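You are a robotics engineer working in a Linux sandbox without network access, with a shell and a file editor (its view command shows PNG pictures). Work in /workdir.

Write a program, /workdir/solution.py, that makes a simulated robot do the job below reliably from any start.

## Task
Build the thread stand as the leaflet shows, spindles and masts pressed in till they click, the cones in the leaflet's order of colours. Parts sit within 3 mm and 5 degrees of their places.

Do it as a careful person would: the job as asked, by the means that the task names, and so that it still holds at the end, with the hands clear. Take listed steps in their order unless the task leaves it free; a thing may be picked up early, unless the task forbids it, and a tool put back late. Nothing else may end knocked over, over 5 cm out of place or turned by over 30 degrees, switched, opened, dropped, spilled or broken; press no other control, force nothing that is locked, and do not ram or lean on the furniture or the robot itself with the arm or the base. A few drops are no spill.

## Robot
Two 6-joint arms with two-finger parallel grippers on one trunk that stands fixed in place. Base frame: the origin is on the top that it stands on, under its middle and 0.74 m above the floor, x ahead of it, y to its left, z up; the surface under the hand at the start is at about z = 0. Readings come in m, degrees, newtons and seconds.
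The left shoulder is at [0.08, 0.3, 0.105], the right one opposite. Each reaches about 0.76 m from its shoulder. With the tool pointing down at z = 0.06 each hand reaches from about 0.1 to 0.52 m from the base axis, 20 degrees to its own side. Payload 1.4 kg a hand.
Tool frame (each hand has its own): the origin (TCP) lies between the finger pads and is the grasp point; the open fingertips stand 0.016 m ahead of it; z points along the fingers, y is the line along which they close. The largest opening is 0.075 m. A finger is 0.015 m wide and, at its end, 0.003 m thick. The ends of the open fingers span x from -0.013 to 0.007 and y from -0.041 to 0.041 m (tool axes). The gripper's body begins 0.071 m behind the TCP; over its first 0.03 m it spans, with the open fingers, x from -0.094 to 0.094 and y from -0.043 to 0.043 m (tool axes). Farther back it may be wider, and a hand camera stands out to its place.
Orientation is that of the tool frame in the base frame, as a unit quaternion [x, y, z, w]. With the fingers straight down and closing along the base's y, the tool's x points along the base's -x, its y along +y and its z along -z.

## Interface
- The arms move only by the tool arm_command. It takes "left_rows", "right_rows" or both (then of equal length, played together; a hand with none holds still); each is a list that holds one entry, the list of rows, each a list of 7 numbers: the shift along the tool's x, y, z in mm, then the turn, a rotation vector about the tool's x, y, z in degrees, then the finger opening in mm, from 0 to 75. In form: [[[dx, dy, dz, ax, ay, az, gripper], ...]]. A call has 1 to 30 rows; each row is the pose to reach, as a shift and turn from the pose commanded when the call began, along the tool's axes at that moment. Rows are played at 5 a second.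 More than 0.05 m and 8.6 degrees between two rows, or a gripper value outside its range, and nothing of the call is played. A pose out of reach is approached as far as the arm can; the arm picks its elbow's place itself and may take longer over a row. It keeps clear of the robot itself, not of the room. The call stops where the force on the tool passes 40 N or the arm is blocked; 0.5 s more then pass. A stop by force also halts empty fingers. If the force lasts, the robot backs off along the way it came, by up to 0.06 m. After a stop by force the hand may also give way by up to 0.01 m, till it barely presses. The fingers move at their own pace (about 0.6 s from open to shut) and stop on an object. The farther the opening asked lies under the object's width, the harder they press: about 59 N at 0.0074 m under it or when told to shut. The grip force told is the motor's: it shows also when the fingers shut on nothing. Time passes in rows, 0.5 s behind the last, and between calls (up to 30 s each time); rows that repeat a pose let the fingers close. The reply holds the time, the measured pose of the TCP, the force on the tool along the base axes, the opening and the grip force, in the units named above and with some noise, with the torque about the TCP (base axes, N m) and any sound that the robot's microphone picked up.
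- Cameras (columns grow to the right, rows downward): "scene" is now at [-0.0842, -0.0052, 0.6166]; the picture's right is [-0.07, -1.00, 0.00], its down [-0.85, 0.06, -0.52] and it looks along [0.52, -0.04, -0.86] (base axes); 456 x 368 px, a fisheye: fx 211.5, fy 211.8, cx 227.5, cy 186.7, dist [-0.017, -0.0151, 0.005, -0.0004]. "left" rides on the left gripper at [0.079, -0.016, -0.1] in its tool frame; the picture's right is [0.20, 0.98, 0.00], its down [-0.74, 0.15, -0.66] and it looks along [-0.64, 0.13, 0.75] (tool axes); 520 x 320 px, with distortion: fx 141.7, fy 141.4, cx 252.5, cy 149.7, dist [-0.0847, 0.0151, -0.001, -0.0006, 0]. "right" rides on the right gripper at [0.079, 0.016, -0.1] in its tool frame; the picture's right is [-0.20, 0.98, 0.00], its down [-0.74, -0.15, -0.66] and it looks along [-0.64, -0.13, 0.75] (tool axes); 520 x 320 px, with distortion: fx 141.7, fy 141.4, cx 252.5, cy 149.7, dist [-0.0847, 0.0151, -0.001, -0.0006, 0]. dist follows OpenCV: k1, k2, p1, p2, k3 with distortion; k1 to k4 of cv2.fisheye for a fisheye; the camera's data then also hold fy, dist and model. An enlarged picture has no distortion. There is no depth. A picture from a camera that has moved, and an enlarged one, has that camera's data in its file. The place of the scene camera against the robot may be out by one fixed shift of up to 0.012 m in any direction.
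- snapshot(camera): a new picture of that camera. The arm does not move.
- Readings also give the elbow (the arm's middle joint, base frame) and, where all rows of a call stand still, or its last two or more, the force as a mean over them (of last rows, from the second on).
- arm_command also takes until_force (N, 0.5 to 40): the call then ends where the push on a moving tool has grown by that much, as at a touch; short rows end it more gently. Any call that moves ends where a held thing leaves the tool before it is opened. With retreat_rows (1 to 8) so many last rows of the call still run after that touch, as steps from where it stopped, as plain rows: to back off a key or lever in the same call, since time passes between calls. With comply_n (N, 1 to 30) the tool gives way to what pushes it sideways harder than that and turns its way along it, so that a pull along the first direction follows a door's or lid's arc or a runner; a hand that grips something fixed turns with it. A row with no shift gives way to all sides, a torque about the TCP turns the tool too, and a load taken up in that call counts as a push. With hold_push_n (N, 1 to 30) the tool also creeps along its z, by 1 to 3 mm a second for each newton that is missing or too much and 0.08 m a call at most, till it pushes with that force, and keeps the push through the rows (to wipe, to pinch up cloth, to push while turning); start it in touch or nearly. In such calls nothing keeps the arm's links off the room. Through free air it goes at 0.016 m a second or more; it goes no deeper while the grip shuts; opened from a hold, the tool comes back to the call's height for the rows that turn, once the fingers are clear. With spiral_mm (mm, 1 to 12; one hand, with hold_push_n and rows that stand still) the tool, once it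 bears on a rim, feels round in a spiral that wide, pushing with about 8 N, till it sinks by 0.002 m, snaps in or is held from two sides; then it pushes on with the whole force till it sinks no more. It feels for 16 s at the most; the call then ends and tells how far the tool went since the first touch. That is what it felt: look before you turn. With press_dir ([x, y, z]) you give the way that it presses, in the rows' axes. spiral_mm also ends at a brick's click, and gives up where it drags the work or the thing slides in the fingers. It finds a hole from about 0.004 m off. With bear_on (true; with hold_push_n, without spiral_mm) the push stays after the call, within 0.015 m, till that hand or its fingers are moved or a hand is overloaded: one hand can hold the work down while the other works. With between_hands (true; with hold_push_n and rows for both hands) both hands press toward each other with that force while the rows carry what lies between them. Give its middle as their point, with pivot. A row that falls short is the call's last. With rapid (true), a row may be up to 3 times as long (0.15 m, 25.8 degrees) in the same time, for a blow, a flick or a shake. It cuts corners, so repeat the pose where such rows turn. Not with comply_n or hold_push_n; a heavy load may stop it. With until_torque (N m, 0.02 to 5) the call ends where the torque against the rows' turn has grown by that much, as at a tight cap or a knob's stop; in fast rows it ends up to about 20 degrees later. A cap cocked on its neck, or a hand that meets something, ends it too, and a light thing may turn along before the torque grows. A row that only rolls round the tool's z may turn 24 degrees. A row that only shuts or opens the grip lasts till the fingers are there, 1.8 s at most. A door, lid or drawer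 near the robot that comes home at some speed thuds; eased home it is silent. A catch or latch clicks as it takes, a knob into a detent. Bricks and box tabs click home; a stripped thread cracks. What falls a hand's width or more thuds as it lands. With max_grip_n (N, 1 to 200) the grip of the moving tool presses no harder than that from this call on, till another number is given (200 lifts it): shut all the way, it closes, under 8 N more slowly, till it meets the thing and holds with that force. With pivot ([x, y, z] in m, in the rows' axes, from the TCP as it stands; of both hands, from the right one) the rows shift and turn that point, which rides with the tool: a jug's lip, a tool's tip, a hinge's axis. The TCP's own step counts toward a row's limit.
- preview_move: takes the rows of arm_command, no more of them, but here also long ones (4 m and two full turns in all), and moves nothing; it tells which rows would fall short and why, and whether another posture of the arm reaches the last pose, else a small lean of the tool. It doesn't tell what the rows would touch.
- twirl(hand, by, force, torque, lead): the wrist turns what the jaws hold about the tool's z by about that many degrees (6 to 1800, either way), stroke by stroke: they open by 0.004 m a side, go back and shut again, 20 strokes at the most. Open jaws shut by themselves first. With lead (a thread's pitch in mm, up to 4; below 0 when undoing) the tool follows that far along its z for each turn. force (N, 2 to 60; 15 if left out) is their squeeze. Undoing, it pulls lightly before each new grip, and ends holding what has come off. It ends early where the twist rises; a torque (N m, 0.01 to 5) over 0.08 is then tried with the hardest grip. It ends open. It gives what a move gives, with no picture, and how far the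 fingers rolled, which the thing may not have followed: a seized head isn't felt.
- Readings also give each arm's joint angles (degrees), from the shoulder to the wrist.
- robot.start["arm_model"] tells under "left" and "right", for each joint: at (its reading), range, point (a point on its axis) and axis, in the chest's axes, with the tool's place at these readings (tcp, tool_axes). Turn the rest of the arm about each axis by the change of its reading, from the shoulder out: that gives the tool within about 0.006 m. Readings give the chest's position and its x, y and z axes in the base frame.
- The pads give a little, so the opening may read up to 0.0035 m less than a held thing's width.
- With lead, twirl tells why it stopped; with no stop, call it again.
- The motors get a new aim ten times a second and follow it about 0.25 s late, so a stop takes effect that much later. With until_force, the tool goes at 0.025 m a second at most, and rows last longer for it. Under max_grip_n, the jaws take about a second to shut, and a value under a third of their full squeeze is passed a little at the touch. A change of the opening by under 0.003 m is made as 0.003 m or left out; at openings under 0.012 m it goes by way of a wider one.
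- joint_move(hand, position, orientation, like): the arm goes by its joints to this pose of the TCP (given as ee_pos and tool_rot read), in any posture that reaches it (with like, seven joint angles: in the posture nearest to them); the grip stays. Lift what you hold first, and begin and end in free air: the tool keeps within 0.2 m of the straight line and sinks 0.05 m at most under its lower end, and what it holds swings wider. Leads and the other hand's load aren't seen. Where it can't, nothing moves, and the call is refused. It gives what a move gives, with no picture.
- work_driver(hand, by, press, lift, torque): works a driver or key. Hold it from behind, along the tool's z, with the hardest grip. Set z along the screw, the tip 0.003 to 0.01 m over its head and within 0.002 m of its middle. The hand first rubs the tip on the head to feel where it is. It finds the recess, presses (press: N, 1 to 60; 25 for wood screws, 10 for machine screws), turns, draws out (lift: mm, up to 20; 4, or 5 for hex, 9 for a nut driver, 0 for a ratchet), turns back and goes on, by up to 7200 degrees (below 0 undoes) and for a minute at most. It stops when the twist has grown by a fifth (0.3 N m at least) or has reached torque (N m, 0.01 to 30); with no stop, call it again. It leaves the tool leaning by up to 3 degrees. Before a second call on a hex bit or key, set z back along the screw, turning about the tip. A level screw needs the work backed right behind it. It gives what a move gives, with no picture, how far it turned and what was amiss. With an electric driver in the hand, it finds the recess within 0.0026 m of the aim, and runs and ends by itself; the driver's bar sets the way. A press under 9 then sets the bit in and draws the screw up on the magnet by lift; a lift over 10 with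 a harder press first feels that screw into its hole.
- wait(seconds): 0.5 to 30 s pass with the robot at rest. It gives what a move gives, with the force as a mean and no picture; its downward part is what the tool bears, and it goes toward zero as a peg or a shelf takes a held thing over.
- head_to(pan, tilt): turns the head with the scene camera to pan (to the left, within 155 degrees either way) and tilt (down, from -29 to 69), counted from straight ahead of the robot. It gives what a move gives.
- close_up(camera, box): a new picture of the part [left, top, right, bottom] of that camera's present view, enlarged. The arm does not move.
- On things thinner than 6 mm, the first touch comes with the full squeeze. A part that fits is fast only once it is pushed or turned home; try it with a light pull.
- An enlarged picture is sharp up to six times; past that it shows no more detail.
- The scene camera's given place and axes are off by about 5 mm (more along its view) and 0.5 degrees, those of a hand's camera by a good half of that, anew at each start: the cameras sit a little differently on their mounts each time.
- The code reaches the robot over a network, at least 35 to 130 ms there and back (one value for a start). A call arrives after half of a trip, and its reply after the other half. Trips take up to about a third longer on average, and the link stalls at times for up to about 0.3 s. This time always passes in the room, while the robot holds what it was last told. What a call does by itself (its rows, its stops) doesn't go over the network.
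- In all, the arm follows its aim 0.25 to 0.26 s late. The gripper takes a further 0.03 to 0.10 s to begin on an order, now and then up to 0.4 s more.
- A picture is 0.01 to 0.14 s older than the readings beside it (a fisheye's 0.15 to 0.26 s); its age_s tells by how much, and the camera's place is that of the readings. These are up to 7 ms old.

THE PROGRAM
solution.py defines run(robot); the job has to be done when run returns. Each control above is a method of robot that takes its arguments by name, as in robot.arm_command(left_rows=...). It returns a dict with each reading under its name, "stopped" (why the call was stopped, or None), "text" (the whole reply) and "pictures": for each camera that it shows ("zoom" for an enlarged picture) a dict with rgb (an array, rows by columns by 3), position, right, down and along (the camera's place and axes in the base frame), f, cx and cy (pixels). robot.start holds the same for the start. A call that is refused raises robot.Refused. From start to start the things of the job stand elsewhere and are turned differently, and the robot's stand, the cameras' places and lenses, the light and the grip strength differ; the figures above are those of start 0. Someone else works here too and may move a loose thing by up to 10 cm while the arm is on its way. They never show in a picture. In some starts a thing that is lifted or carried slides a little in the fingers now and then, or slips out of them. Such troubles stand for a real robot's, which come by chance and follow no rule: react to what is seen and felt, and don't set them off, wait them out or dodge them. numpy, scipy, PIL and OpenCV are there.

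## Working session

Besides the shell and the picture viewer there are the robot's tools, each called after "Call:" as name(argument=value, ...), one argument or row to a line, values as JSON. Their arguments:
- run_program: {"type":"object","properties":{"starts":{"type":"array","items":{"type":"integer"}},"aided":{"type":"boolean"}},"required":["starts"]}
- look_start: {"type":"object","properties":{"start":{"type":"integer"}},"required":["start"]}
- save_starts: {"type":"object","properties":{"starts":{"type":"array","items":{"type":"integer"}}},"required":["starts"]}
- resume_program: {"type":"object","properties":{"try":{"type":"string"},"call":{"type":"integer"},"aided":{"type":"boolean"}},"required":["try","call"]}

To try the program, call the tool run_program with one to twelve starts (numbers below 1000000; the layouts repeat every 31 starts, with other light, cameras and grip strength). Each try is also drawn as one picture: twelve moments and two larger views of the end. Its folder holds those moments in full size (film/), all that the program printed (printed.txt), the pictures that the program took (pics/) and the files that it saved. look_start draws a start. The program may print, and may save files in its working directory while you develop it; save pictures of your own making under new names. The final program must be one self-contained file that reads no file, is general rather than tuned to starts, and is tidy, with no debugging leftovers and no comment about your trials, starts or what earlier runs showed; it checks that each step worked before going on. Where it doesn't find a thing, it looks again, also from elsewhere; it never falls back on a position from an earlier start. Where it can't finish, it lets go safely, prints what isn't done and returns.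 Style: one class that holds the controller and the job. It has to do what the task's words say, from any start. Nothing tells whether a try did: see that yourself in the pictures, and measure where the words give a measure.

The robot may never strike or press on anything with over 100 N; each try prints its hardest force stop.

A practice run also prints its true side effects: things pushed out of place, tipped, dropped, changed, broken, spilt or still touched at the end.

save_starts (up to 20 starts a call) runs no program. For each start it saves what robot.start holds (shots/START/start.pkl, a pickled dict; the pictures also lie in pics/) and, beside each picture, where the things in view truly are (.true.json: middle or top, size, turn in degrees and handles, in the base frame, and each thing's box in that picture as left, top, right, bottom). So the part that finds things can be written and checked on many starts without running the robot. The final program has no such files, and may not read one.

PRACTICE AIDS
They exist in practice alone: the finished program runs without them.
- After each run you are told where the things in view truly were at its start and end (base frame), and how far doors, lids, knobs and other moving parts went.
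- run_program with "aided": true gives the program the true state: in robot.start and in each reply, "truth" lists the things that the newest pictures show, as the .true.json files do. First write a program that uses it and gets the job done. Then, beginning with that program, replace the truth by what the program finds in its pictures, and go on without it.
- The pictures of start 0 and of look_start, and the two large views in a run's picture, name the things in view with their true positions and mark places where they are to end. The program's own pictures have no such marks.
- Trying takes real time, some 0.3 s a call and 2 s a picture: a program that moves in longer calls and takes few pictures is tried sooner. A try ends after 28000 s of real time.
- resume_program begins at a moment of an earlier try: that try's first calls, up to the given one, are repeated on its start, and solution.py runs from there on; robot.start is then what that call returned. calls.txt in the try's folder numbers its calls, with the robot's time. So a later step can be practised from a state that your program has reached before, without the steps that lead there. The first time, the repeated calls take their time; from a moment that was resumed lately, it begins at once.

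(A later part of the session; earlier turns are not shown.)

```bash
cd /workdir && cat src/40_shapes.py src/50_fit.py
```

```text
# ---------------------------------------------------------------- solids

def corner_distance(a, b):
    """The signed distance from a solid, given those from two of its faces that meet squarely."""
    return np.sqrt(np.maximum(a, 0) ** 2 + np.maximum(b, 0) ** 2) + np.minimum(np.maximum(a, b), 0)


class Round:
    """A cone's frustum round the z axis."""

    def __init__(self, z0, r0, z1, r1):
        self.z0, self.r0, self.z1, self.r1 = z0, r0, z1, r1
        self.corners = np.vstack([self.ring(z0, r0, 40), self.ring(z1, r1, 40)])

    @staticmethod
    def ring(z, r, n):
        a = np.arange(n) * 2 * np.pi / n
        return np.c_[r * np.cos(a), r * np.sin(a), np.full(n, z)]

    def distance(self, p):
        x, y, z = p[..., 0], p[..., 1], p[..., 2]
        side = np.sqrt(x * x + y * y) - np.interp(z, (self.z0, self.z1), (self.r0, self.r1))
        return corner_distance(side, np.maximum(self.z0 - z, z - self.z1))

    def surface(self, step):
        t = np.linspace(0, 1, int((self.z1 - self.z0) / step) + 2)
        return np.vstack([self.ring(z, r, int(6.3 * r / step) + 3)
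                          for z, r in zip(self.z0 + t * (self.z1 - self.z0), self.r0 + t * (self.r1 - self.r0))])


class Block:
    """A box, given by its spans along x, y and z. With `end` its section changes along z to those spans."""

    def __init__(self, x, y, z, end=None):
        self.low, self.high = np.array([x, y, z], float).T
        self.corners = np.array([[a, b, c] for c, (xs, ys) in zip(z, ((x, y), end or (x, y))) for a in xs for b in ys])

    def distance(self, p):
        x, y, z = (np.maximum(self.low[k] - p[..., k], p[..., k] - self.high[k]) for k in range(3))
        return corner_distance(corner_distance(x, y), z)

    def surface(self, step):
        points = self.corners.reshape(2, 2, 2, 3)
        for axis in range(3):
            a, b = np.take(points, [0], axis), np.take(points, [1], axis)
            count = int(np.linalg.norm(b - a, axis=-1).max() / step) + 2
            points = np.concatenate([a + t * (b - a) for t in np.linspace(0, 1, count)], axis)
        outer = np.ones(points.shape[:3], bool)
        outer[1:-1, 1:-1, 1:-1] = False
        return points[outer]


def lathe(*profile):
    """Frusta through a profile of (height, radius) in mm."""
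    return [Round(*np.array([*a, *b]) / 1000) for a, b in zip(profile, profile[1:]) if b[0] > a[0]]


class Thing:
    """Convex solids at a pose. A part's frame has its origin in the middle of its foot, and z up."""

    def __init__(self, kind, T, solids=None, colour=None):
        self.kind, self.T = kind, T
        self.match, self.seen, self.drift = 0.0, 0.0, np.zeros(3)
        self.solids = SHAPES[kind] if solids is None else solids
        self.colour = colour or COLOUR_OF.get(kind)
        self.corners = np.vstack([s.corners for s in self.solids])
        self.middle = (self.corners.min(0) + self.corners.max(0)) / 2
        self.centre = apply(T, self.middle)
        self.radius = np.linalg.norm(self.corners - self.middle, axis=1).max()
        self.height = self.corners[:, 2].max()
        self.outline = apply(T, self.corners)
        self.box = np.array([self.outline.min(0), self.outline.max(0)])

    def at(self, T):
        return Thing(self.kind, T, self.solids, self.colour)

    @property
    def lean(self):
        return angle_between(self.T[:3, 2], UP)

    def distance(self, P):
        p = (P - self.T[:3, 3]) @ self.T[:3, :3]
        return np.min([s.distance(p) for s in self.solids], axis=0)

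    def surface(self, step):
        return np.vstack([s.surface(step) for s in self.solids])

    def points(self, step=0.02):
        """Points all over it, in the room."""
        return apply(self.T, self.surface(step))

    def turned(self, axis, degrees):
        """The thing turned about its middle, round an axis of its own."""
        return self.at(self.T @ pose(self.middle, turn(axis, degrees)) @ pose(-self.middle))


SHAPES = {
    'spindle': lathe((0, 1.2), (3, 3), (98, 3), (101, 1.2)),
    'mast': lathe((0, 2), (3, 4), (16, 4), (16, 5.5), (150, 5.5), (150, 2.7), (164, 2.7), (168, 1)),
    'holder': lathe((0, 20.6), (4, 20.6), (4, 14), (50, 8.3)),
    'cone': lathe((0, 16.5), (8, 16), (8, 22), (86, 15.7), (86, 6.5), (95, 5.7)),
    'bar': [Block((-0.011, 0.011), (-0.168, 0.168), (0, 0.012))],
    'base': [Block((-0.066, BASE_BACK), (-BASE_HALF, BASE_HALF), (MAT_Z - BASE_Z, 0))],
    'rack': [Block((-0.149, 0.149), (-0.03, 0.03), (0, 0.032))],
}
COLOUR_OF = {'spindle': 'steel', 'mast': 'steel', 'holder': 'black', 'bar': 'navy', 'rack': 'wood'}


def hand_solids(hand, width):
    """The gripper in its tool frame: two fingers of three pieces each, then the body and the camera."""
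    solids = []
    for s in (1, -1):
        def section(back, thickness):
            return (-back, 0.005), tuple(sorted([s * width / 2, s * (width / 2 + thickness)]))
        solids += [Block(*section(0.049, 0.010), (-0.02, 0.016), section(0.010, 0.003)),
                   Block(*section(0.090, 0.028), (-0.05, -0.02), section(0.049, 0.010)),
                   Block(*section(0.090, 0.028), (-0.071, -0.05))]
    lens = -0.017 * SIDE[hand]
    return solids + [Block((-0.094, 0.008), (-0.048, 0.048), (-0.092, -0.071)),
                     Block((-0.076, -0.012), (-0.032, 0.032), (-0.19, -0.092)),
                     Block((-0.015, 0.075), (-0.007 + min(lens, 0), 0.007 + max(lens, 0)), (-0.125, -0.102)),
                     Block((0.069, 0.103), (lens - 0.015, lens + 0.015), (-0.122, -0.088))]


def link(a, b, radius):
    """A rod from point a to point b."""
    length = np.linalg.norm(b - a)
    return Thing('robot', pose(a, swing(UP, b - a)), [Round(-radius / 2, radius, length + radius / 2, radius)])


def arm_links(hand, q):
    points = arm_chain(hand, q)[1]
    foot = Thing('robot', pose(points[0] * [1, 1, 0]), [Block((-0.045, 0.045), (-0.11, 0.11), (0, 0.018)),
                                                        Round(0, 0.065, 0.13, 0.065)])
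    elbow = points[2] + 0.03 * unit(points[2] - points[1])
    return [foot, link(points[1], elbow, 0.068), link(points[2], points[3], 0.06), link(points[3], points[4], 0.045)]


HEAD_POST = [Thing('robot', np.eye(4), [Round(0, 0.058, 0.05, 0.05)]), link(np.zeros(3), np.array([-0.09, 0, 0.4]), 0.028)]


# ---------------------------------------------------------------- fitting solids to pictures

THREADS = ('red', 'yellow', 'blue', 'white', 'green')


def above(x, limit, width):
    return np.clip(0.5 + (x - limit) / (2 * width), 0, 1)


def likeness(view, colour):
    """For each pixel, how well it agrees with a colour (0 to 1)."""
    if colour not in view.maps:
        n = np.log((cv2.GaussianBlur(view.rgb.astype(np.float32), (0, 0), 1.0) + 3) / (np.float32(view.white) + 3))
        a, b, light = n[..., 0] - n[..., 1], n[..., 2] - n[..., 1], n.max(-1)
        tests = {'red': [(a + b, 0.25, 0.1), (a, 0.3, 0.08)],
                 'yellow': [(-a - b, 0.22, 0.08), (a, 0.04, 0.05), (-b, 0.38, 0.08)],
                 'green': [(-a, -0.02, 0.05), (-b, 0.2, 0.08)],
                 'blue': [(a + b, 0.27, 0.06), (b, 0.3, 0.08)],
                 'navy': [(-a - b, -0.33, 0.05), (b - a, 0.22, 0.08)],
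                 'white': [(a - b, -0.2, 0.05), (b - a, -0.15, 0.05), (-abs(a + b), -0.15, 0.05), (light, -1.0, 0.1)],
                 'black': [(a - b, -0.22, 0.06), (b - a, -0.17, 0.06), (-abs(a + b), -0.2, 0.06), (-light, 0.85, 0.2)],
                 'wood': [(a, 0.195, 0.025), (-b, 0.2, 0.04), (b, -0.55, 0.05)]}
        view.maps[colour] = np.min([above(*test) for test in tests[colour]], axis=0).astype(np.float32)
    return view.maps[colour]


def silhouette(view, things, grow=0.0):
    mask = np.zeros((view.h, view.w), np.uint8)
    for thing in things:
        for solid in thing.solids:
            p = apply(inverse(view.T) @ thing.T, solid.corners)
            if p[:, 2].max() > 0.02:
                uv = p[:, :2] / np.maximum(p[:, 2:], 0.01) * view.f + view.c
                hull = cv2.convexHull(np.round(uv * 4).astype(np.int32))
                cv2.fillConvexPoly(mask, hull, 1, shift=2)
    return cv2.dilate(mask, disc(grow)) if grow else mask


def hidden(view, thing, others):
    """The pixels where the robot or other things may stand before this one."""
    toward = (view.eye - thing.centre) * [1, 1, 0]
    before = [o for o in others if o.kind in SHAPES and o.kind not in ('base', 'rack')
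              and (o.centre - thing.centre) @ toward > 0.005 * np.linalg.norm(toward)]
    return silhouette(view, view.cover + before, 0.0012 / max(view.pixel_size(thing.centre), 1e-4))


def painted(thing):
    """The solids that have the thing's colour: a cone's card tube has not."""
    return thing.solids[1:2] if thing.kind == 'cone' else thing.solids


def contour(view, thing, count):
    """Points on the thing's outline in the picture: places in the room, pixels, outward normals."""
    starts, ends, normals = [], [], []
    for solid in painted(thing):
        P = apply(thing.T, solid.corners)
        uv = view.project(P)
        ring = cv2.convexHull(uv.astype(np.float32), returnPoints=False).ravel()
        side = uv[np.roll(ring, -1)] - uv[ring]
        starts.append(P[ring])
        ends.append(P[np.roll(ring, -1)])
        normals.append(np.c_[side[:, 1], -side[:, 0]])
    starts, ends, normals = np.vstack(starts), np.vstack(ends), np.vstack(normals)
    lengths = np.linalg.norm(normals, axis=1) + 1e-9
    share = np.r_[0, np.cumsum(lengths)]
    at = np.interp((np.arange(count) + 0.5) / count * share[-1], share, np.arange(len(share)))
    k = np.minimum(at.astype(int), len(lengths) - 1)
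    P, normals = starts[k] + (at - k)[:, None] * (ends[k] - starts[k]), normals[k] / lengths[k, None]
    uv = view.project(P)
    outer = sample(silhouette(view, [thing]), (uv + 2.2 * normals)[None])[0] < 0.3
    return P[outer], uv[outer], normals[outer]


def evidence(view, thing, uv, normals, step, half, mask):
    """For each outline point and each step along its normal, how much it looks like the thing's edge."""
    offsets = np.arange(-half - 5, half + 6) * step
    along = np.array([-2, -1, 0, 1, 2])[:, None, None, None] * np.c_[-normals[:, 1], normals[:, 0]][:, None]
    width = max(1.0, 0.0007 / view.pixel_size(thing.centre))
    at = uv[:, None] + offsets[:, None] * normals[:, None] + along * width
    image = cv2.GaussianBlur(view.rgb.astype(np.float32), (0, 0), max(0.6, 0.6 * step))
    rgb = sample(image, at).mean(0)
    change = np.linalg.norm(np.gradient(rgb, axis=1), axis=-1) / min(step, 1.0)
    level = ndimage.uniform_filter1d(rgb.mean(-1), 7, axis=1) + 25
    table = change / (ndimage.maximum_filter1d(change, 7, axis=1) + 0.035 * level)
    if thing.colour != 'steel':
        own = ndimage.uniform_filter1d(sample(likeness(view, thing.colour), at).mean(0), 5, axis=1)
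        inside, outside = np.roll(own, 3, axis=1), np.roll(own, -3, axis=1)
        table = 0.55 * table * inside * (1 - 0.6 * outside) + 0.55 * (inside - outside)
    blind = (sample(mask, at[2]) > 0.2) | (at[2] < 1).any(-1) | (at[2] > [view.w - 2, view.h - 2]).any(-1)
    blind = ndimage.maximum_filter1d(blind, 3, axis=1)
    return table[:, 5:-5], ~blind[:, 5:-5]


def motions(shift, turns, axes=np.eye(3), about=None, centre=None):
    """Rows of small motions: shifts (m) along and turns (degrees) round the axes, for `fit`."""
    rows = np.zeros((6, 6))
    rows[:3, :3], rows[3:, 3:] = (axes * shift).T, (axes * np.radians(turns)).T
    if about is not None:
        rows[3:, :3] = np.cross(rows[3:, 3:], centre - about)
    return rows[abs(rows).sum(1) > 0]


def fit(thing, views, spread, others=(), levels=3):
    """The thing where its outline lies best in the views. `spread` holds the motions of its middle that are
    likely, one deviation each. The result's `match` tells how well it fits, `seen` how much of it shows, and
    `drift` how far off it appears in the view that has `doubts`."""
    random = np.random.default_rng(0)
    masks = [hidden(view, thing, others) for view in views]
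    middle = thing.T @ pose(thing.middle)
    spreads = [np.vstack([spread, np.c_[view.doubts, np.zeros((3, 3))]]) for view in views]
    x, half = np.zeros(len(spread) + 3), 36

    def moved(motion):
        return thing.at(nudged(middle, motion) @ pose(-thing.middle))

    for width in (1.0, 0.3, 0.1)[:levels]:
        tables, slopes, shown, weights = [], [], [], []
        for view, mask, likely in zip(views, masks, spreads):
            now = moved(x @ likely)
            P, uv, normals = contour(view, now, 150)
            moves = likely[:, None, :3] + np.cross(likely[:, None, 3:], P - now.centre)
            slope = ((view.project(P + 0.05 * moves) - uv) * normals).sum(-1) / 0.05
            step = max(0.5, 3 * width * np.linalg.norm(slope, axis=0).max(initial=0) / half)
            table, visible = evidence(view, now, uv, normals, step, half, mask)
            for other in others:
                if other.kind in ('base', 'rack') and thing.colour == 'steel':
                    visible[other.distance(P) < 0] = False
            if visible[:, half].sum() < 6:
                continue
            sector = (np.arctan2(normals[:, 1], normals[:, 0]) / np.pi * 5 + 5).astype(int)
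            weight = np.bincount(sector)[sector] ** -0.4
            tables.append(np.where(visible, table, 0.25 if thing.colour == 'steel' else 0.3))
            slopes.append(slope / step)
            shown.append(visible)
            weights.append(weight / weight.sum())
        if not tables:
            return moved(x[:-3] @ spread)
        table, slope, weight = np.vstack(tables), np.hstack(slopes), np.concatenate(weights)
        table[:, [0, -1]] = 0
        rows = np.arange(len(table)) * table.shape[1]
        pool = np.zeros((1, len(x)))
        for size in 1.3 * width * 0.62 ** np.arange(10):
            steps = random.normal(size=(900, len(x))) * size * (random.random((900, len(x))) < 0.6) * slope.any(1)
            pool = np.vstack([pool, pool[random.integers(len(pool), size=900)] + steps])
            at = np.clip(pool @ slope + half, 0, 2 * half - 1e-3)
            cell, flat = at.astype(int), table.ravel()
            values = flat[rows + cell] * (cell + 1 - at) + flat[rows + cell + 1] * (at - cell)
            order = np.argsort(((x + pool) ** 2).sum(1) / 2 - 60 * values @ weight)
            pool = pool[order[:24]]
        visible = np.vstack(shown)[np.arange(len(table)), np.round(at[order[0]]).astype(int)] * weight
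        x = x + pool[0]
    now = moved(x[:-3] @ spread)
    now.drift = x[-3:] @ sum(view.doubts for view in views)
    now.match, now.seen = values[order[0]] @ visible / (visible.sum() + 0.05), visible.sum() / len(views)
    return now
```

```bash
cd /workdir && cat src/55_find.py src/60_plan.py
```

```text
# ---------------------------------------------------------------- finding things

# The workplace, in the frame of the base as it is found: the mat, the leaflet behind it, and the room that
# the neighbours' work takes beside it.
MAT = Block((-0.17, 0.385), (-0.35, 0.365), (-BASE_Z, MAT_Z - BASE_Z))
OWN_AREA = Block((-0.34, 0.385), (-0.385, 0.57), (-BASE_Z, -BASE_Z))
TILES = grid([-0.22, -0.03, 0.16], [-0.28, -0.09, 0.1, 0.29, 0.47], -0.018).reshape(-1, 3)
LEAFLET = Block((-0.003, 0), (-0.216, 0.216), (0, 0.305))
LEAFLET_PLACE = pose([0.173, 0, MAT_Z - BASE_Z], turn([0, 1, 0], 33))
NEIGHBOURS = [(pose([0.06, -0.396, -BASE_Z], turn([0, 1, 0], 33)), Block((0, 0.1), (-0.5, 0), (0, 0.31))),
              (np.eye(4), Block((-0.22, 0.3), (-0.9, -0.4), (-BASE_Z, 0.04))),
              (np.eye(4), Block((-0.4, 0), (0.61, 1.1), (-BASE_Z, 0.1))),
              (np.eye(4), Block((0, 0.4), (0.61, 1.1), (-BASE_Z, 0.26)))]
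BAR_REST = [Block((-0.146, -0.098), (y - 0.008, y + 0.008), (MAT_Z - BASE_Z, -0.012)) for y in (-0.1, 0.1)] + [
    Block((-0.129, -0.115), (-0.1, 0.1), (MAT_Z - BASE_Z, -0.02))]
BAR_ON_REST = pose([-0.122, 0, -0.012])
RACK_SOCKETS = [(kind, np.array([0.042 * k, 0, 0.014])) for k, kind in zip(range(-3, 4), ['spindle'] * 5 + ['mast'] * 2)]
LEAFLET_CONES = np.array([[[0, y - 0.0142 * k, z - 0.0021 * k] for k in range(5)]
                          for y, z in ((-0.125, 0.212), (-0.0225, 0.074))])
RODS = ('spindle', 'mast')
LEAST_MATCH = {'spindle': 0.48, 'mast': 0.48, 'holder': 0.33, 'cone': 0.33, 'bar': 0.4, 'rack': 0.45}
LYING = {'cone': 94.6, 'holder': 105.0, 'spindle': 90.0, 'mast': 90.0}


def base_guesses(view):
    """Poses at which a pale face of the base's size may lie, the likeliest first."""
    step, xs, ys = 0.004, np.arange(0.0, 0.8, 0.004), np.arange(-0.7, 0.7, 0.004)
    light = np.log(view.sample(grid(xs, ys, BASE_Z))[..., 2] + 20)
    near = grid(*[np.arange(-0.22, 0.221, step)] * 2, BASE_Z - 0.01)
    guesses = []
    for yaw in range(-40, 41, 8):
        gaps = SHAPES['base'][0].distance(apply(inverse(pose([0, 0, BASE_Z], turn(UP, yaw))), near))
        inside, around = gaps < -0.002, (gaps > 0.004) & (gaps < 0.03)
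        score = cv2.filter2D(light, -1, np.float32(inside / inside.sum() - around / around.sum()))
        for i, j in np.argwhere((score == ndimage.maximum_filter(score, 25)) & (score > 0.05)):
            guesses.append((score[i, j], pose([xs[i], ys[j], BASE_Z], turn(UP, yaw))))
    chosen = []
    for _, T in sorted(guesses, key=lambda g: -g[0]):
        if all(gap(T, other)[0] > 0.04 for other in chosen):
            chosen.append(T)
    return chosen[:4]


def level_frame(T):
    """The nearest pose at which the base lies flat on the mat."""
    return pose([*T[:2, 3], BASE_Z], turn(UP, heading(T[:3, 0])))


def white_of(view, frame):
    """The colour in which this camera shows the base's top."""
    P = apply(frame, grid(np.linspace(-0.058, 0.04, 15), np.linspace(-0.16, 0.16, 33)))
    rgb = view.sample(P)[view.shows(P)]
    light = rgb[:, 2]
    low, high = np.percentile(light, [60, 90])
    return np.median(rgb[(light >= low) & (light <= high)], axis=0)


def patches(view, colour, size, area, known):
    """Points in the room at which patches of a colour show, the strongest first."""
    ground = view.at_height(np.stack(np.meshgrid(np.arange(view.w), np.arange(view.h)), -1), 0.02)
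    ahead = (ground - view.eye) @ view.T[:3, 2] > 0
    own = likeness(view, colour) * (ahead & (area.distance(ground) < 0.025))
    own = own * (1 - silhouette(view, view.cover + known, 2))
    pixels = size / view.pixel_size(ground[view.h // 2, view.w // 2])
    strength = cv2.GaussianBlur(own.astype(np.float32), (0, 0), float(np.clip(pixels, 1, 20)))
    peaks = np.argwhere((strength == ndimage.maximum_filter(strength, int(np.clip(3 * pixels, 3, 60)))) & (strength > 0.15))
    return [ground[i, j] for i, j in sorted(peaks, key=lambda p: -strength[p[0], p[1]])]


def resting_turns(kind, yaw):
    if kind in LYING:
        return [np.eye(3)] + [turn(UP, yaw + k) @ turn([0, 1, 0], LYING[kind]) for k in range(0, 360, 45)]
    if kind == 'bar':
        return [turn(UP, yaw + 90) @ turn([0, 1, 0], roll) for roll in (0, 90, 180, 270)]
    return [turn(UP, wrap(yaw, 180))]


def resting_spread(thing, shift):
    """How a thing at rest may lie otherwise than thought."""
    if thing.kind == 'bar':
        along = thing.T[:3, 1]
        return motions([shift, 2 * shift, 0.006], [4, 3, 2], np.array([unit(cross(along, UP)), along, UP]).T)
    if thing.kind == 'rack':
        return motions([2.5 * shift, shift, 0], [0, 0, 2], thing.T[:3, :3])
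    if thing.lean > 45:
        return motions([shift, shift, 0.002], [1.5, 1.5, 1500 * shift])
    if thing.colour == 'steel':
        return motions([0.001, 0.001, 0.0004], [3, 3, 0], about=thing.T[:3, 3], centre=thing.centre)
    return motions([shift, shift, 0.0015], [4, 4, 0] if thing.kind == 'holder' else [1, 1, 0])


def seated(found, part):
    """Whether what was found is this part in its place."""
    return (found.match > LEAST_MATCH[part.kind] and np.linalg.norm(found.centre - part.centre) < 0.004
            and angle_between(found.T[:3, 2], part.T[:3, 2]) < 5)


def coverage(view, thing, others):
    """The share of the thing's visible outline area that has its colour, and that area in pixels."""
    body = silhouette(view, [Thing(thing.kind, thing.T, painted(thing))]) > hidden(view, thing, others)
    return (likeness(view, thing.colour)[body].mean() if body.any() else 0.0), body.sum()


def eyelet_share(view, bar):
    """How well the bar's white eyelets show where this pose has them; middling if they face away."""
    if unit(view.eye - bar.centre) @ bar.T[:3, 2] < 0.15:
        return 0.4
    rings = np.vstack([Round.ring(bar.height, 0.004, 12) + hole for hole in SPINDLE_HOLES])
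    return 1 - view.sample(apply(bar.T, rings)[None], likeness(view, 'navy')).mean()


def identify(part, view, point, others, floor):
    """The part at rest where it best explains the patch of its colour near `point`; None if it doesn't."""
    alike = [o for o in others if o.colour == part.colour or o.kind == 'base' and part.colour in ('white', 'navy')]
    own = (likeness(view, part.colour) > 0.5) & (silhouette(view, view.cover + alike, 2) == 0)
    own = cv2.morphologyEx(own.astype(np.uint8), cv2.MORPH_OPEN, disc(0.0015 / view.pixel_size(point)))
    ground = view.at_height(np.argwhere(own)[:, ::-1], point[2])
    for reach in (1.2, 1.2, 1.1, 1.1, 1.1, 1.1):
        near = ground[np.linalg.norm(ground - point, axis=1) < reach * part.radius]
        if len(near) < 20:
            return None
        point = near.mean(0)
    yaw = heading(np.linalg.eigh(np.cov(near[:, :2].T))[1][:, -1])
    best = (0, None)
    for R in resting_turns(part.kind, yaw):
        height = floor(point) - ((part.corners - part.middle) @ R.T)[:, 2].min() + (0.006 if part.kind == 'bar' else 0)
        centre = view.at_height(view.project(point), height)
        guess = part.at(pose(centre - R @ part.middle, R))
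        found = fit(guess, [view], resting_spread(guess, 0.009), others, 2)
        share, area = coverage(view, found, others)
        score = found.match * (share - 0.4) * area ** 0.5 * (1.15 if found.lean < 45 else 1)
        if part.kind == 'bar':
            score *= 0.3 + eyelet_share(view, found)
        if score > best[0] and share > 0.6 and found.match > 0.38 and found.seen > 0.15:
            best = (score, found)
    return best[1]


def grey_streaks(view, place, rod, known):
    """Pairs of end points of grey streaks of the rod's size on the level of `place`, the clearest first."""
    n = np.log((view.rgb + np.float32(3)) / (np.float32(view.white) + 3))
    free = 1 - silhouette(view, view.cover + known, 2)
    image = np.dstack([0.5 * n.mean(-1), n[..., 0] - n[..., 2], free])
    span, half, streaks = np.arange(-0.15, 0.15, 0.001), round(1000 * rod.corners[:, 0].max()), []
    for yaw in range(0, 180, 3):
        P = apply(pose(place, turn(UP, yaw)), grid(span[::3], span))
        strips = cv2.blur(view.sample(P, image), (half | 1, 3))
        left, right = (np.roll(strips, k, axis=1) for k in (half + 3, -half - 3))
        contrast = np.minimum(*(np.linalg.norm((strips - side)[..., :2], axis=-1) for side in (left, right)))
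        grey = above(-abs(strips[..., 1] - 0.1), -0.3, 0.08) * above(strips[..., 0], -0.85, 0.1)
        clear = np.minimum(contrast / 0.12, 1) * grey * view.shows(P) * (np.minimum(left, right) * strips)[..., 2]
        score = ndimage.uniform_filter1d(clear, round(rod.height / 0.003), axis=0, mode='constant')
        for at in np.argwhere((score == ndimage.maximum_filter(score, (40, 25))) & (score > 0.25)):
            streaks.append((score[tuple(at)], P[tuple(at)] + np.outer([-0.5, 0.5], rod.height * turn(UP, yaw)[:, 0])))
    chosen = []
    for _, ends in sorted(streaks, key=lambda streak: -streak[0]):
        if all(np.linalg.norm((ends - other).mean(0)) > 0.025 for other in chosen):
            chosen.append(ends)
    return chosen[:3]


def laid(rod, eye, ends, supports):
    """The rod between the lines of sight to these ends, at the heights at which both its halves rest on something."""
    heights = grid(*[np.arange(0.002, 0.07, 0.002)] * 2)[..., :2].reshape(-1, 2, 1)
    ends = eye + (ends - eye) * (heights - eye[2]) / (ends[:, 2:] - eye[2])
    P = np.linspace(ends[:, 0], ends[:, 1], 24, axis=1)
    gaps = np.min([thing.distance(P) for thing in supports], axis=0) - rod.corners[:, 0].max()
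    misfit = abs(np.linalg.norm(ends[:, 1] - ends[:, 0], axis=1) - rod.height)
    foot, top = sorted(ends[np.argmin(abs(gaps.reshape(-1, 2, 12).min(2)).sum(1) + 0.1 * misfit)], key=lambda p: p[0])
    return rod.at(pose((foot + top) / 2, swing(UP, top - foot)) @ pose(-rod.middle))


def colour_order(view, leaflet):
    """The cones' colours from left to right in the leaflet's fourth step and in its finished stand, or None."""
    shifts = np.array([[0, y, z] for y, z in product(np.arange(-0.008, 0.0081, 0.001), repeat=2)])
    patch = np.array([[0, y, z] for y, z in product((-0.002, 0, 0.002), (-0.004, -0.002, 0, 0.002, 0.004))])
    P = apply(leaflet, LEAFLET_CONES[:, None, :, None] + shifts[:, None, None] + patch)
    votes = np.stack([view.sample(P, likeness(view, colour)).mean(-1) for colour in THREADS], -1)
    votes[..., THREADS.index('white')] *= 0.5
    orders = np.array(list(permutations(range(5))))
    scores = votes[:, :, np.arange(5), orders].sum(-1).max(1).sum(0)
    second, best = np.argsort(scores)[-2:]
    return [THREADS[k] for k in orders[best]] if scores[best] > max(4.0, scores[second] + 0.4) else None


# ---------------------------------------------------------------- planning

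GRIP_HEIGHTS = {'spindle': (0.066, 0.082, 0.05), 'mast': (0.115, 0.135, 0.08), 'holder': (0.034, 0.042),
                'cone': (0.066, 0.076, 0.05, 0.036, 0.022)}
FRICTION = np.array([0.2, 0.5, 0.5, 0.35, 0.4, 0.4])
WEIGHT = {'spindle': 0.2, 'mast': 1.0, 'holder': 0.15, 'cone': 0.85, 'bar': 1.1}
STIFFNESS = np.array([80.0, 80.0, 80.0, 10.0, 10.0, 10.0])
ALLOWANCE = {'ground': 0.008, 'robot': -0.019}
NEVER = 60.0


@lru_cache(maxsize=None)
def hand_points(hand, millimetres):
    solids = hand_solids(hand, millimetres / 1000)
    return np.vstack([s.surface(0.007 if k in (0, 3) else 0.014) for k, s in enumerate(solids)])


def clearances(P, obstacles, enough=0.03):
    """For each set of points in P, its least distance from the obstacles."""
    x, y, z = across = np.ascontiguousarray(P.reshape(-1, 3).T)
    gaps, lowest, highest = np.full(len(x), enough), across.min(1), across.max(1)
    boxes = np.array([thing.box for thing in obstacles]) + [[-enough], [enough]]
    for k in np.flatnonzero(((boxes[:, 0] < highest) & (boxes[:, 1] > lowest)).all(1)):
        (x0, y0, z0), (x1, y1, z1) = boxes[k]
        near = np.flatnonzero((x > x0) & (x < x1) & (y > y0) & (y < y1) & (z > z0) & (z < z1))
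        if len(near):
            distances = obstacles[k].distance(across[:, near].T) + ALLOWANCE.get(obstacles[k].kind, 0)
            gaps[near] = np.minimum(gaps[near], distances)
    return gaps.reshape(P.shape[:2]).min(1)


def room_along(hand, joints, points, obstacles):
    """The room that the arm and the points on its tool have at each of these postures."""
    T, bends, axes = arm_chain(hand, joints)
    P = points @ T[:, :3, :3].transpose(0, 2, 1) + T[:, None, :3, 3]
    wrist = bends[:, 4:5] + axes[:, 4:5] * [[0], [0.065]]
    bones = np.concatenate([np.linspace(bends[:, 2], bends[:, 3], 6, axis=1), wrist], axis=1)
    upper, Q = (bends[:, 2] - bends[:, 1]) / UPPER_ARM, P - bends[:, None, 1]
    along = (Q @ upper[..., None])[..., 0]
    aside = np.sqrt(np.maximum(np.einsum('ijk,ijk->ij', Q, Q) - along ** 2, 0))
    own = corner_distance(aside - 0.068, abs(along - UPPER_ARM / 2) - UPPER_ARM / 2 - 0.034).min(1) - 0.006
    return np.min([clearances(P, obstacles, 0.04), clearances(bones, obstacles, 0.09) - 0.045, own], axis=0)


class Grip:
    """A way to hold a part: the tool's pose in the part's frame, the width between the pads, and its cost."""

    def __init__(self, T, width, cost=0.0):
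        self.T, self.width, self.cost = T, width, cost
        self.camera_below = T[2, 0] < 0.05

    def eased(self):
        """A holder rights itself, so a hand that leans far may let it go on the edge of its flange."""
        toward = unit(self.T[:3, 2] * [1, 1, 0])
        tip = np.clip(angle_between(self.T[:3, 2], -UP) - 35, 0, 30)
        return Grip(pose(0.02 * toward, turn(cross(UP, toward), tip)) @ pose(-0.02 * toward) @ self.T, self.width)


def grip_depths(kind, lean):
    """How far ahead of the TCP the part's axis may pass. A lying rod is pinched by the fingers' very corners."""
    if abs(lean) > 45 and COLOUR_OF.get(kind) == 'steel':
        ahead = np.sign(lean) * tool_axes(0, lean)[0]
        return [0.016 + (max(-0.010 * ahead[0], 0.005 * ahead[0]) - 0.0028) / ahead[2]]
    return [0] + ([0.007] if kind == 'cone' and abs(lean) > 45 else [0.01] if kind != 'cone' and abs(lean) > 25 else [])


@lru_cache(maxsize=None)
def grips(kind):
    part, found = Thing(kind, np.eye(4)), []
    if kind == 'bar':
        for roll, width in ((0, 0.022), (90, 0.012), (270, 0.012)):
            for lean, depth, along in product(range(-40, 41, 5), (0.005, 0.010), 0.029 * np.arange(-3, 4)):
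                T = pose(part.middle + [0, along, 0], turn([0, 1, 0], roll) @ tool_axes(90, lean)) @ pose([0, 0, -depth])
                found.append(Grip(T, width, (lean / 30) ** 2 + 50 * depth + 35 * abs(along) + (3 if roll else 0)))
    else:
        leans = [*range(-130, -60, 10), *range(-60, 70, 5), *range(70, 141, 10)]
        for (rank, height), lean in product(enumerate(GRIP_HEIGHTS[kind]), leans):
            for depth in grip_depths(kind, lean) if rank < 2 or abs(lean) > 45 else ():
                T = pose([0, 0, height], tool_axes(0, lean)) @ pose([0 if kind in RODS else 0.002, 0, -depth])
                width = 2 * next(np.interp(height - 0.01, [s.z0, s.z1], [s.r0, s.r1])
                                 for s in part.solids if s.z1 > height - 0.01)
                awkward = min(((abs(lean) - 10) / 20) ** 2, 1 + abs(lean) / 50)
                found.append(Grip(T, width, awkward + 0.5 * rank + 60 * depth + (lean < 0)))
    body = np.vstack([s.surface(0.01) for hand in SIDE for s in hand_solids(hand, 0)[6:]])
    return sorted((g for g in found if part.distance(apply(g.T, body)).min() > 0.008), key=lambda g: g.cost)


def pushing(hand, q, point, force):
    """The joint command under which the soft arm, standing at q, pushes `point` of its tool down."""
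    T, points, axes = arm_chain(hand, q)
    lever = (T[..., :3, :3] @ point + T[..., :3, 3])[..., None, :] - points
    return q - np.degrees((axes[..., 0] * lever[..., 1] - axes[..., 1] * lever[..., 0]) * force / STIFFNESS)


def bearing(arm, q):
    """The joint command under which the arm stays at q with what it holds."""
    return pushing(arm.hand, q, arm.held.centre, -WEIGHT[arm.held.kind]) if arm.held else q


def posture_costs(arm, T, push=None):
    """How awkward the arm is at each of these tool poses; `push` is a point of the tool that has to press."""
    q = joints_for(arm.hand, T) - np.degrees(arm.x[:6])
    margin = joint_margin(q)
    if push is not None:
        margin = np.minimum(margin, joint_margin(pushing(arm.hand, q, push, 25)))
    costs = np.maximum(0, (9 - margin) / 4) ** 2 + (q[..., 4] / 50) ** 2 + (q[..., 5] / 70) ** 2
    return np.where(margin < 2.5, NEVER, costs)


# A pose T of the tool at its work, with the straight way `free` by which the open hand comes or leaves, the
# straight way `carry` by which it brings or lifts the part, and the slot that it serves.
Way = namedtuple('Way', 'cost T free carry opening slot')
Plan = namedtuple('Plan', 'cost arm part grip take put targets')


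def sight_costs(arm, T, foot, eye):
    """Aiming needs the part's foot in plain view of the scene camera, and the hand's camera to look across."""
    P, place = hand_points(arm.hand, 20) - foot, apply(T[0], foot)
    aside = np.sqrt(((P * P).sum(1) - (unit(eye - place) @ T[:, :3, :3] @ P.T) ** 2).min(1))
    across = abs(wrap(heading(place - eye) - heading(place - (T @ arm.mount)[:, :3, 3]), 180))
    return 3 * np.clip((0.025 - aside) / 0.02, 0, 1) + 1.5 * np.clip((65 - across) / 40, 0, 1)


def crowding_cost(room):
    return max(0, (0.013 - room) / 0.004) ** 2 + max(0, -room / 0.001)


def best_way(arm, part, grip, carry, obstacles, bound=NEVER, eye=None, press=False):
    """The cheapest way to have the part, where it is, in this grip. `eye` is to see the part's foot."""
    foot, lying = inverse(grip.T)[:3, 3], part.kind != 'bar' and part.lean > 45
    spins = np.arange(0, 360, 180 if part.kind == 'bar' else 10)
    if lying:
        spins = heading(-part.T[2, :3]) - heading(grip.T[:3, 2]) + np.array([0, -8, 8])
    T = part.T @ pose(np.zeros(3), about(2, np.radians(spins))) @ grip.T
    costs = np.where(T[:, 2, 2] < 0.2, posture_costs(arm, T, foot if press else None), NEVER)
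    T, costs = T[costs < bound], costs[costs < bound]
    if len(T) == 0:
        return None
    frees = np.array([-0.075 * T[:, :3, 2], np.tile(0.07 * UP, (len(T), 1))])
    costs = np.maximum(costs, posture_costs(arm, shifted(T, carry)))
    costs = np.maximum(costs, posture_costs(arm, shifted(T, frees))) + [[0], [0.2]] + lying * (T[:, 2, 1] / 0.2) ** 2
    for S in arm.shunned:
        costs += 3 * ((np.linalg.norm(T[:, :3, 3] - S[:3, 3], axis=1) < 0.025) & ((T * S)[:, :3, :3].sum((1, 2)) > 2.93))
    if eye is not None and part.kind != 'bar':
        costs += sight_costs(arm, T, foot, eye - 0.7 * carry)

    @lru_cache(maxsize=None)
    def room(k, opening, way=None):
        steps = [0 * carry] if way is None else [*np.outer((0.15, 0.3, 0.5, 0.75, 1), frees[way, k]),
                                                 *np.outer((0.3, 0.65, 1), carry)]
        joints = joints_for(arm.hand, shifted(T[k], np.array(steps)))
        return room_along(arm.hand, joints, hand_points(arm.hand, round(opening * 1000)), obstacles).min()

    best = None
    for way, k in zip(*np.unravel_index(np.argsort(costs, axis=None), costs.shape)):
        for extra, spare in ((0, 0.024), (0.4, 0.015), (1.5, 0.009)):
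            cost, opening = costs[way, k] + extra, min(grip.width + spare, 0.075)
            if cost >= bound or room(k, opening) < -0.015:
                break
            if cost + crowding_cost(room(k, opening)) < bound:
                cost += crowding_cost(min(room(k, opening), room(k, opening, way)))
                if cost < bound:
                    best, bound = Way(cost, T[k], frees[way, k], carry, opening, None), cost
    return best


def raised(hand, T, height):
    """Joints for the tool this much higher, leaning outward as far as it must to reach."""
    outward = unit(cross(T[:3, 3] - arm_foot(hand), UP))
    leans = Rot.from_rotvec(np.outer(np.radians(np.arange(0, 61, 5)), outward)).as_matrix()
    q = joints_for(hand, pose(T[:3, 3] + height * UP, leans @ T[:3, :3]))
    return np.clip(q[np.argmax(np.minimum(joint_margin(q), 6))], JOINT_LOW + 2, JOINT_HIGH - 2)


def through(hand, postures):
    """Postures in short steps from the first through the others."""
    path = [postures[0]]
    for a, b in zip(postures, postures[1:]):
        distance, angle = gap(tool_pose(hand, a), tool_pose(hand, b))
        count = int(max(distance / 0.025, angle / 6, abs(b - a).max() / 5)) + 1
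        path += list(np.linspace(a, b, count + 1)[1:])


def route(hand, start, goal, points, obstacles):
    """Postures from one tool pose to another that keep clear of the obstacles, or as clear as can be."""
    a, b = (joints_for(hand, T) for T in (start, goal))
    heights = (0, 0.03, 0.07, 0.12, 0.18)
    vias = [[raised(hand, T, h) for T, h in ((start, i), (goal, j)) if h]
            for i, j in sorted(product(heights, heights), key=sum)]
    random = np.random.default_rng(0)
    for _ in range(60):
        ends = vias[random.integers(len(heights) ** 2)]
        middle = raised(hand, tool_pose(hand, (a + b) / 2 + random.normal(size=6) * 18), random.uniform(0, 0.2))
        vias.append(ends[:1] + [middle] + ends[1:])
    best = (np.inf, None)
    for via in vias:
        path = through(hand, [a, *via, b])
        room, gone = room_along(hand, path, points, obstacles), np.arange(len(path))
        wanted = np.minimum(0.028, np.minimum(room[0] + 0.004 * gone, room[-1] + 0.004 * gone[::-1]))
        lack = (wanted - room).max()
        if lack < best[0]:
            best = (lack, path)
        if lack < 0.003:
            break
    return best[1]
```

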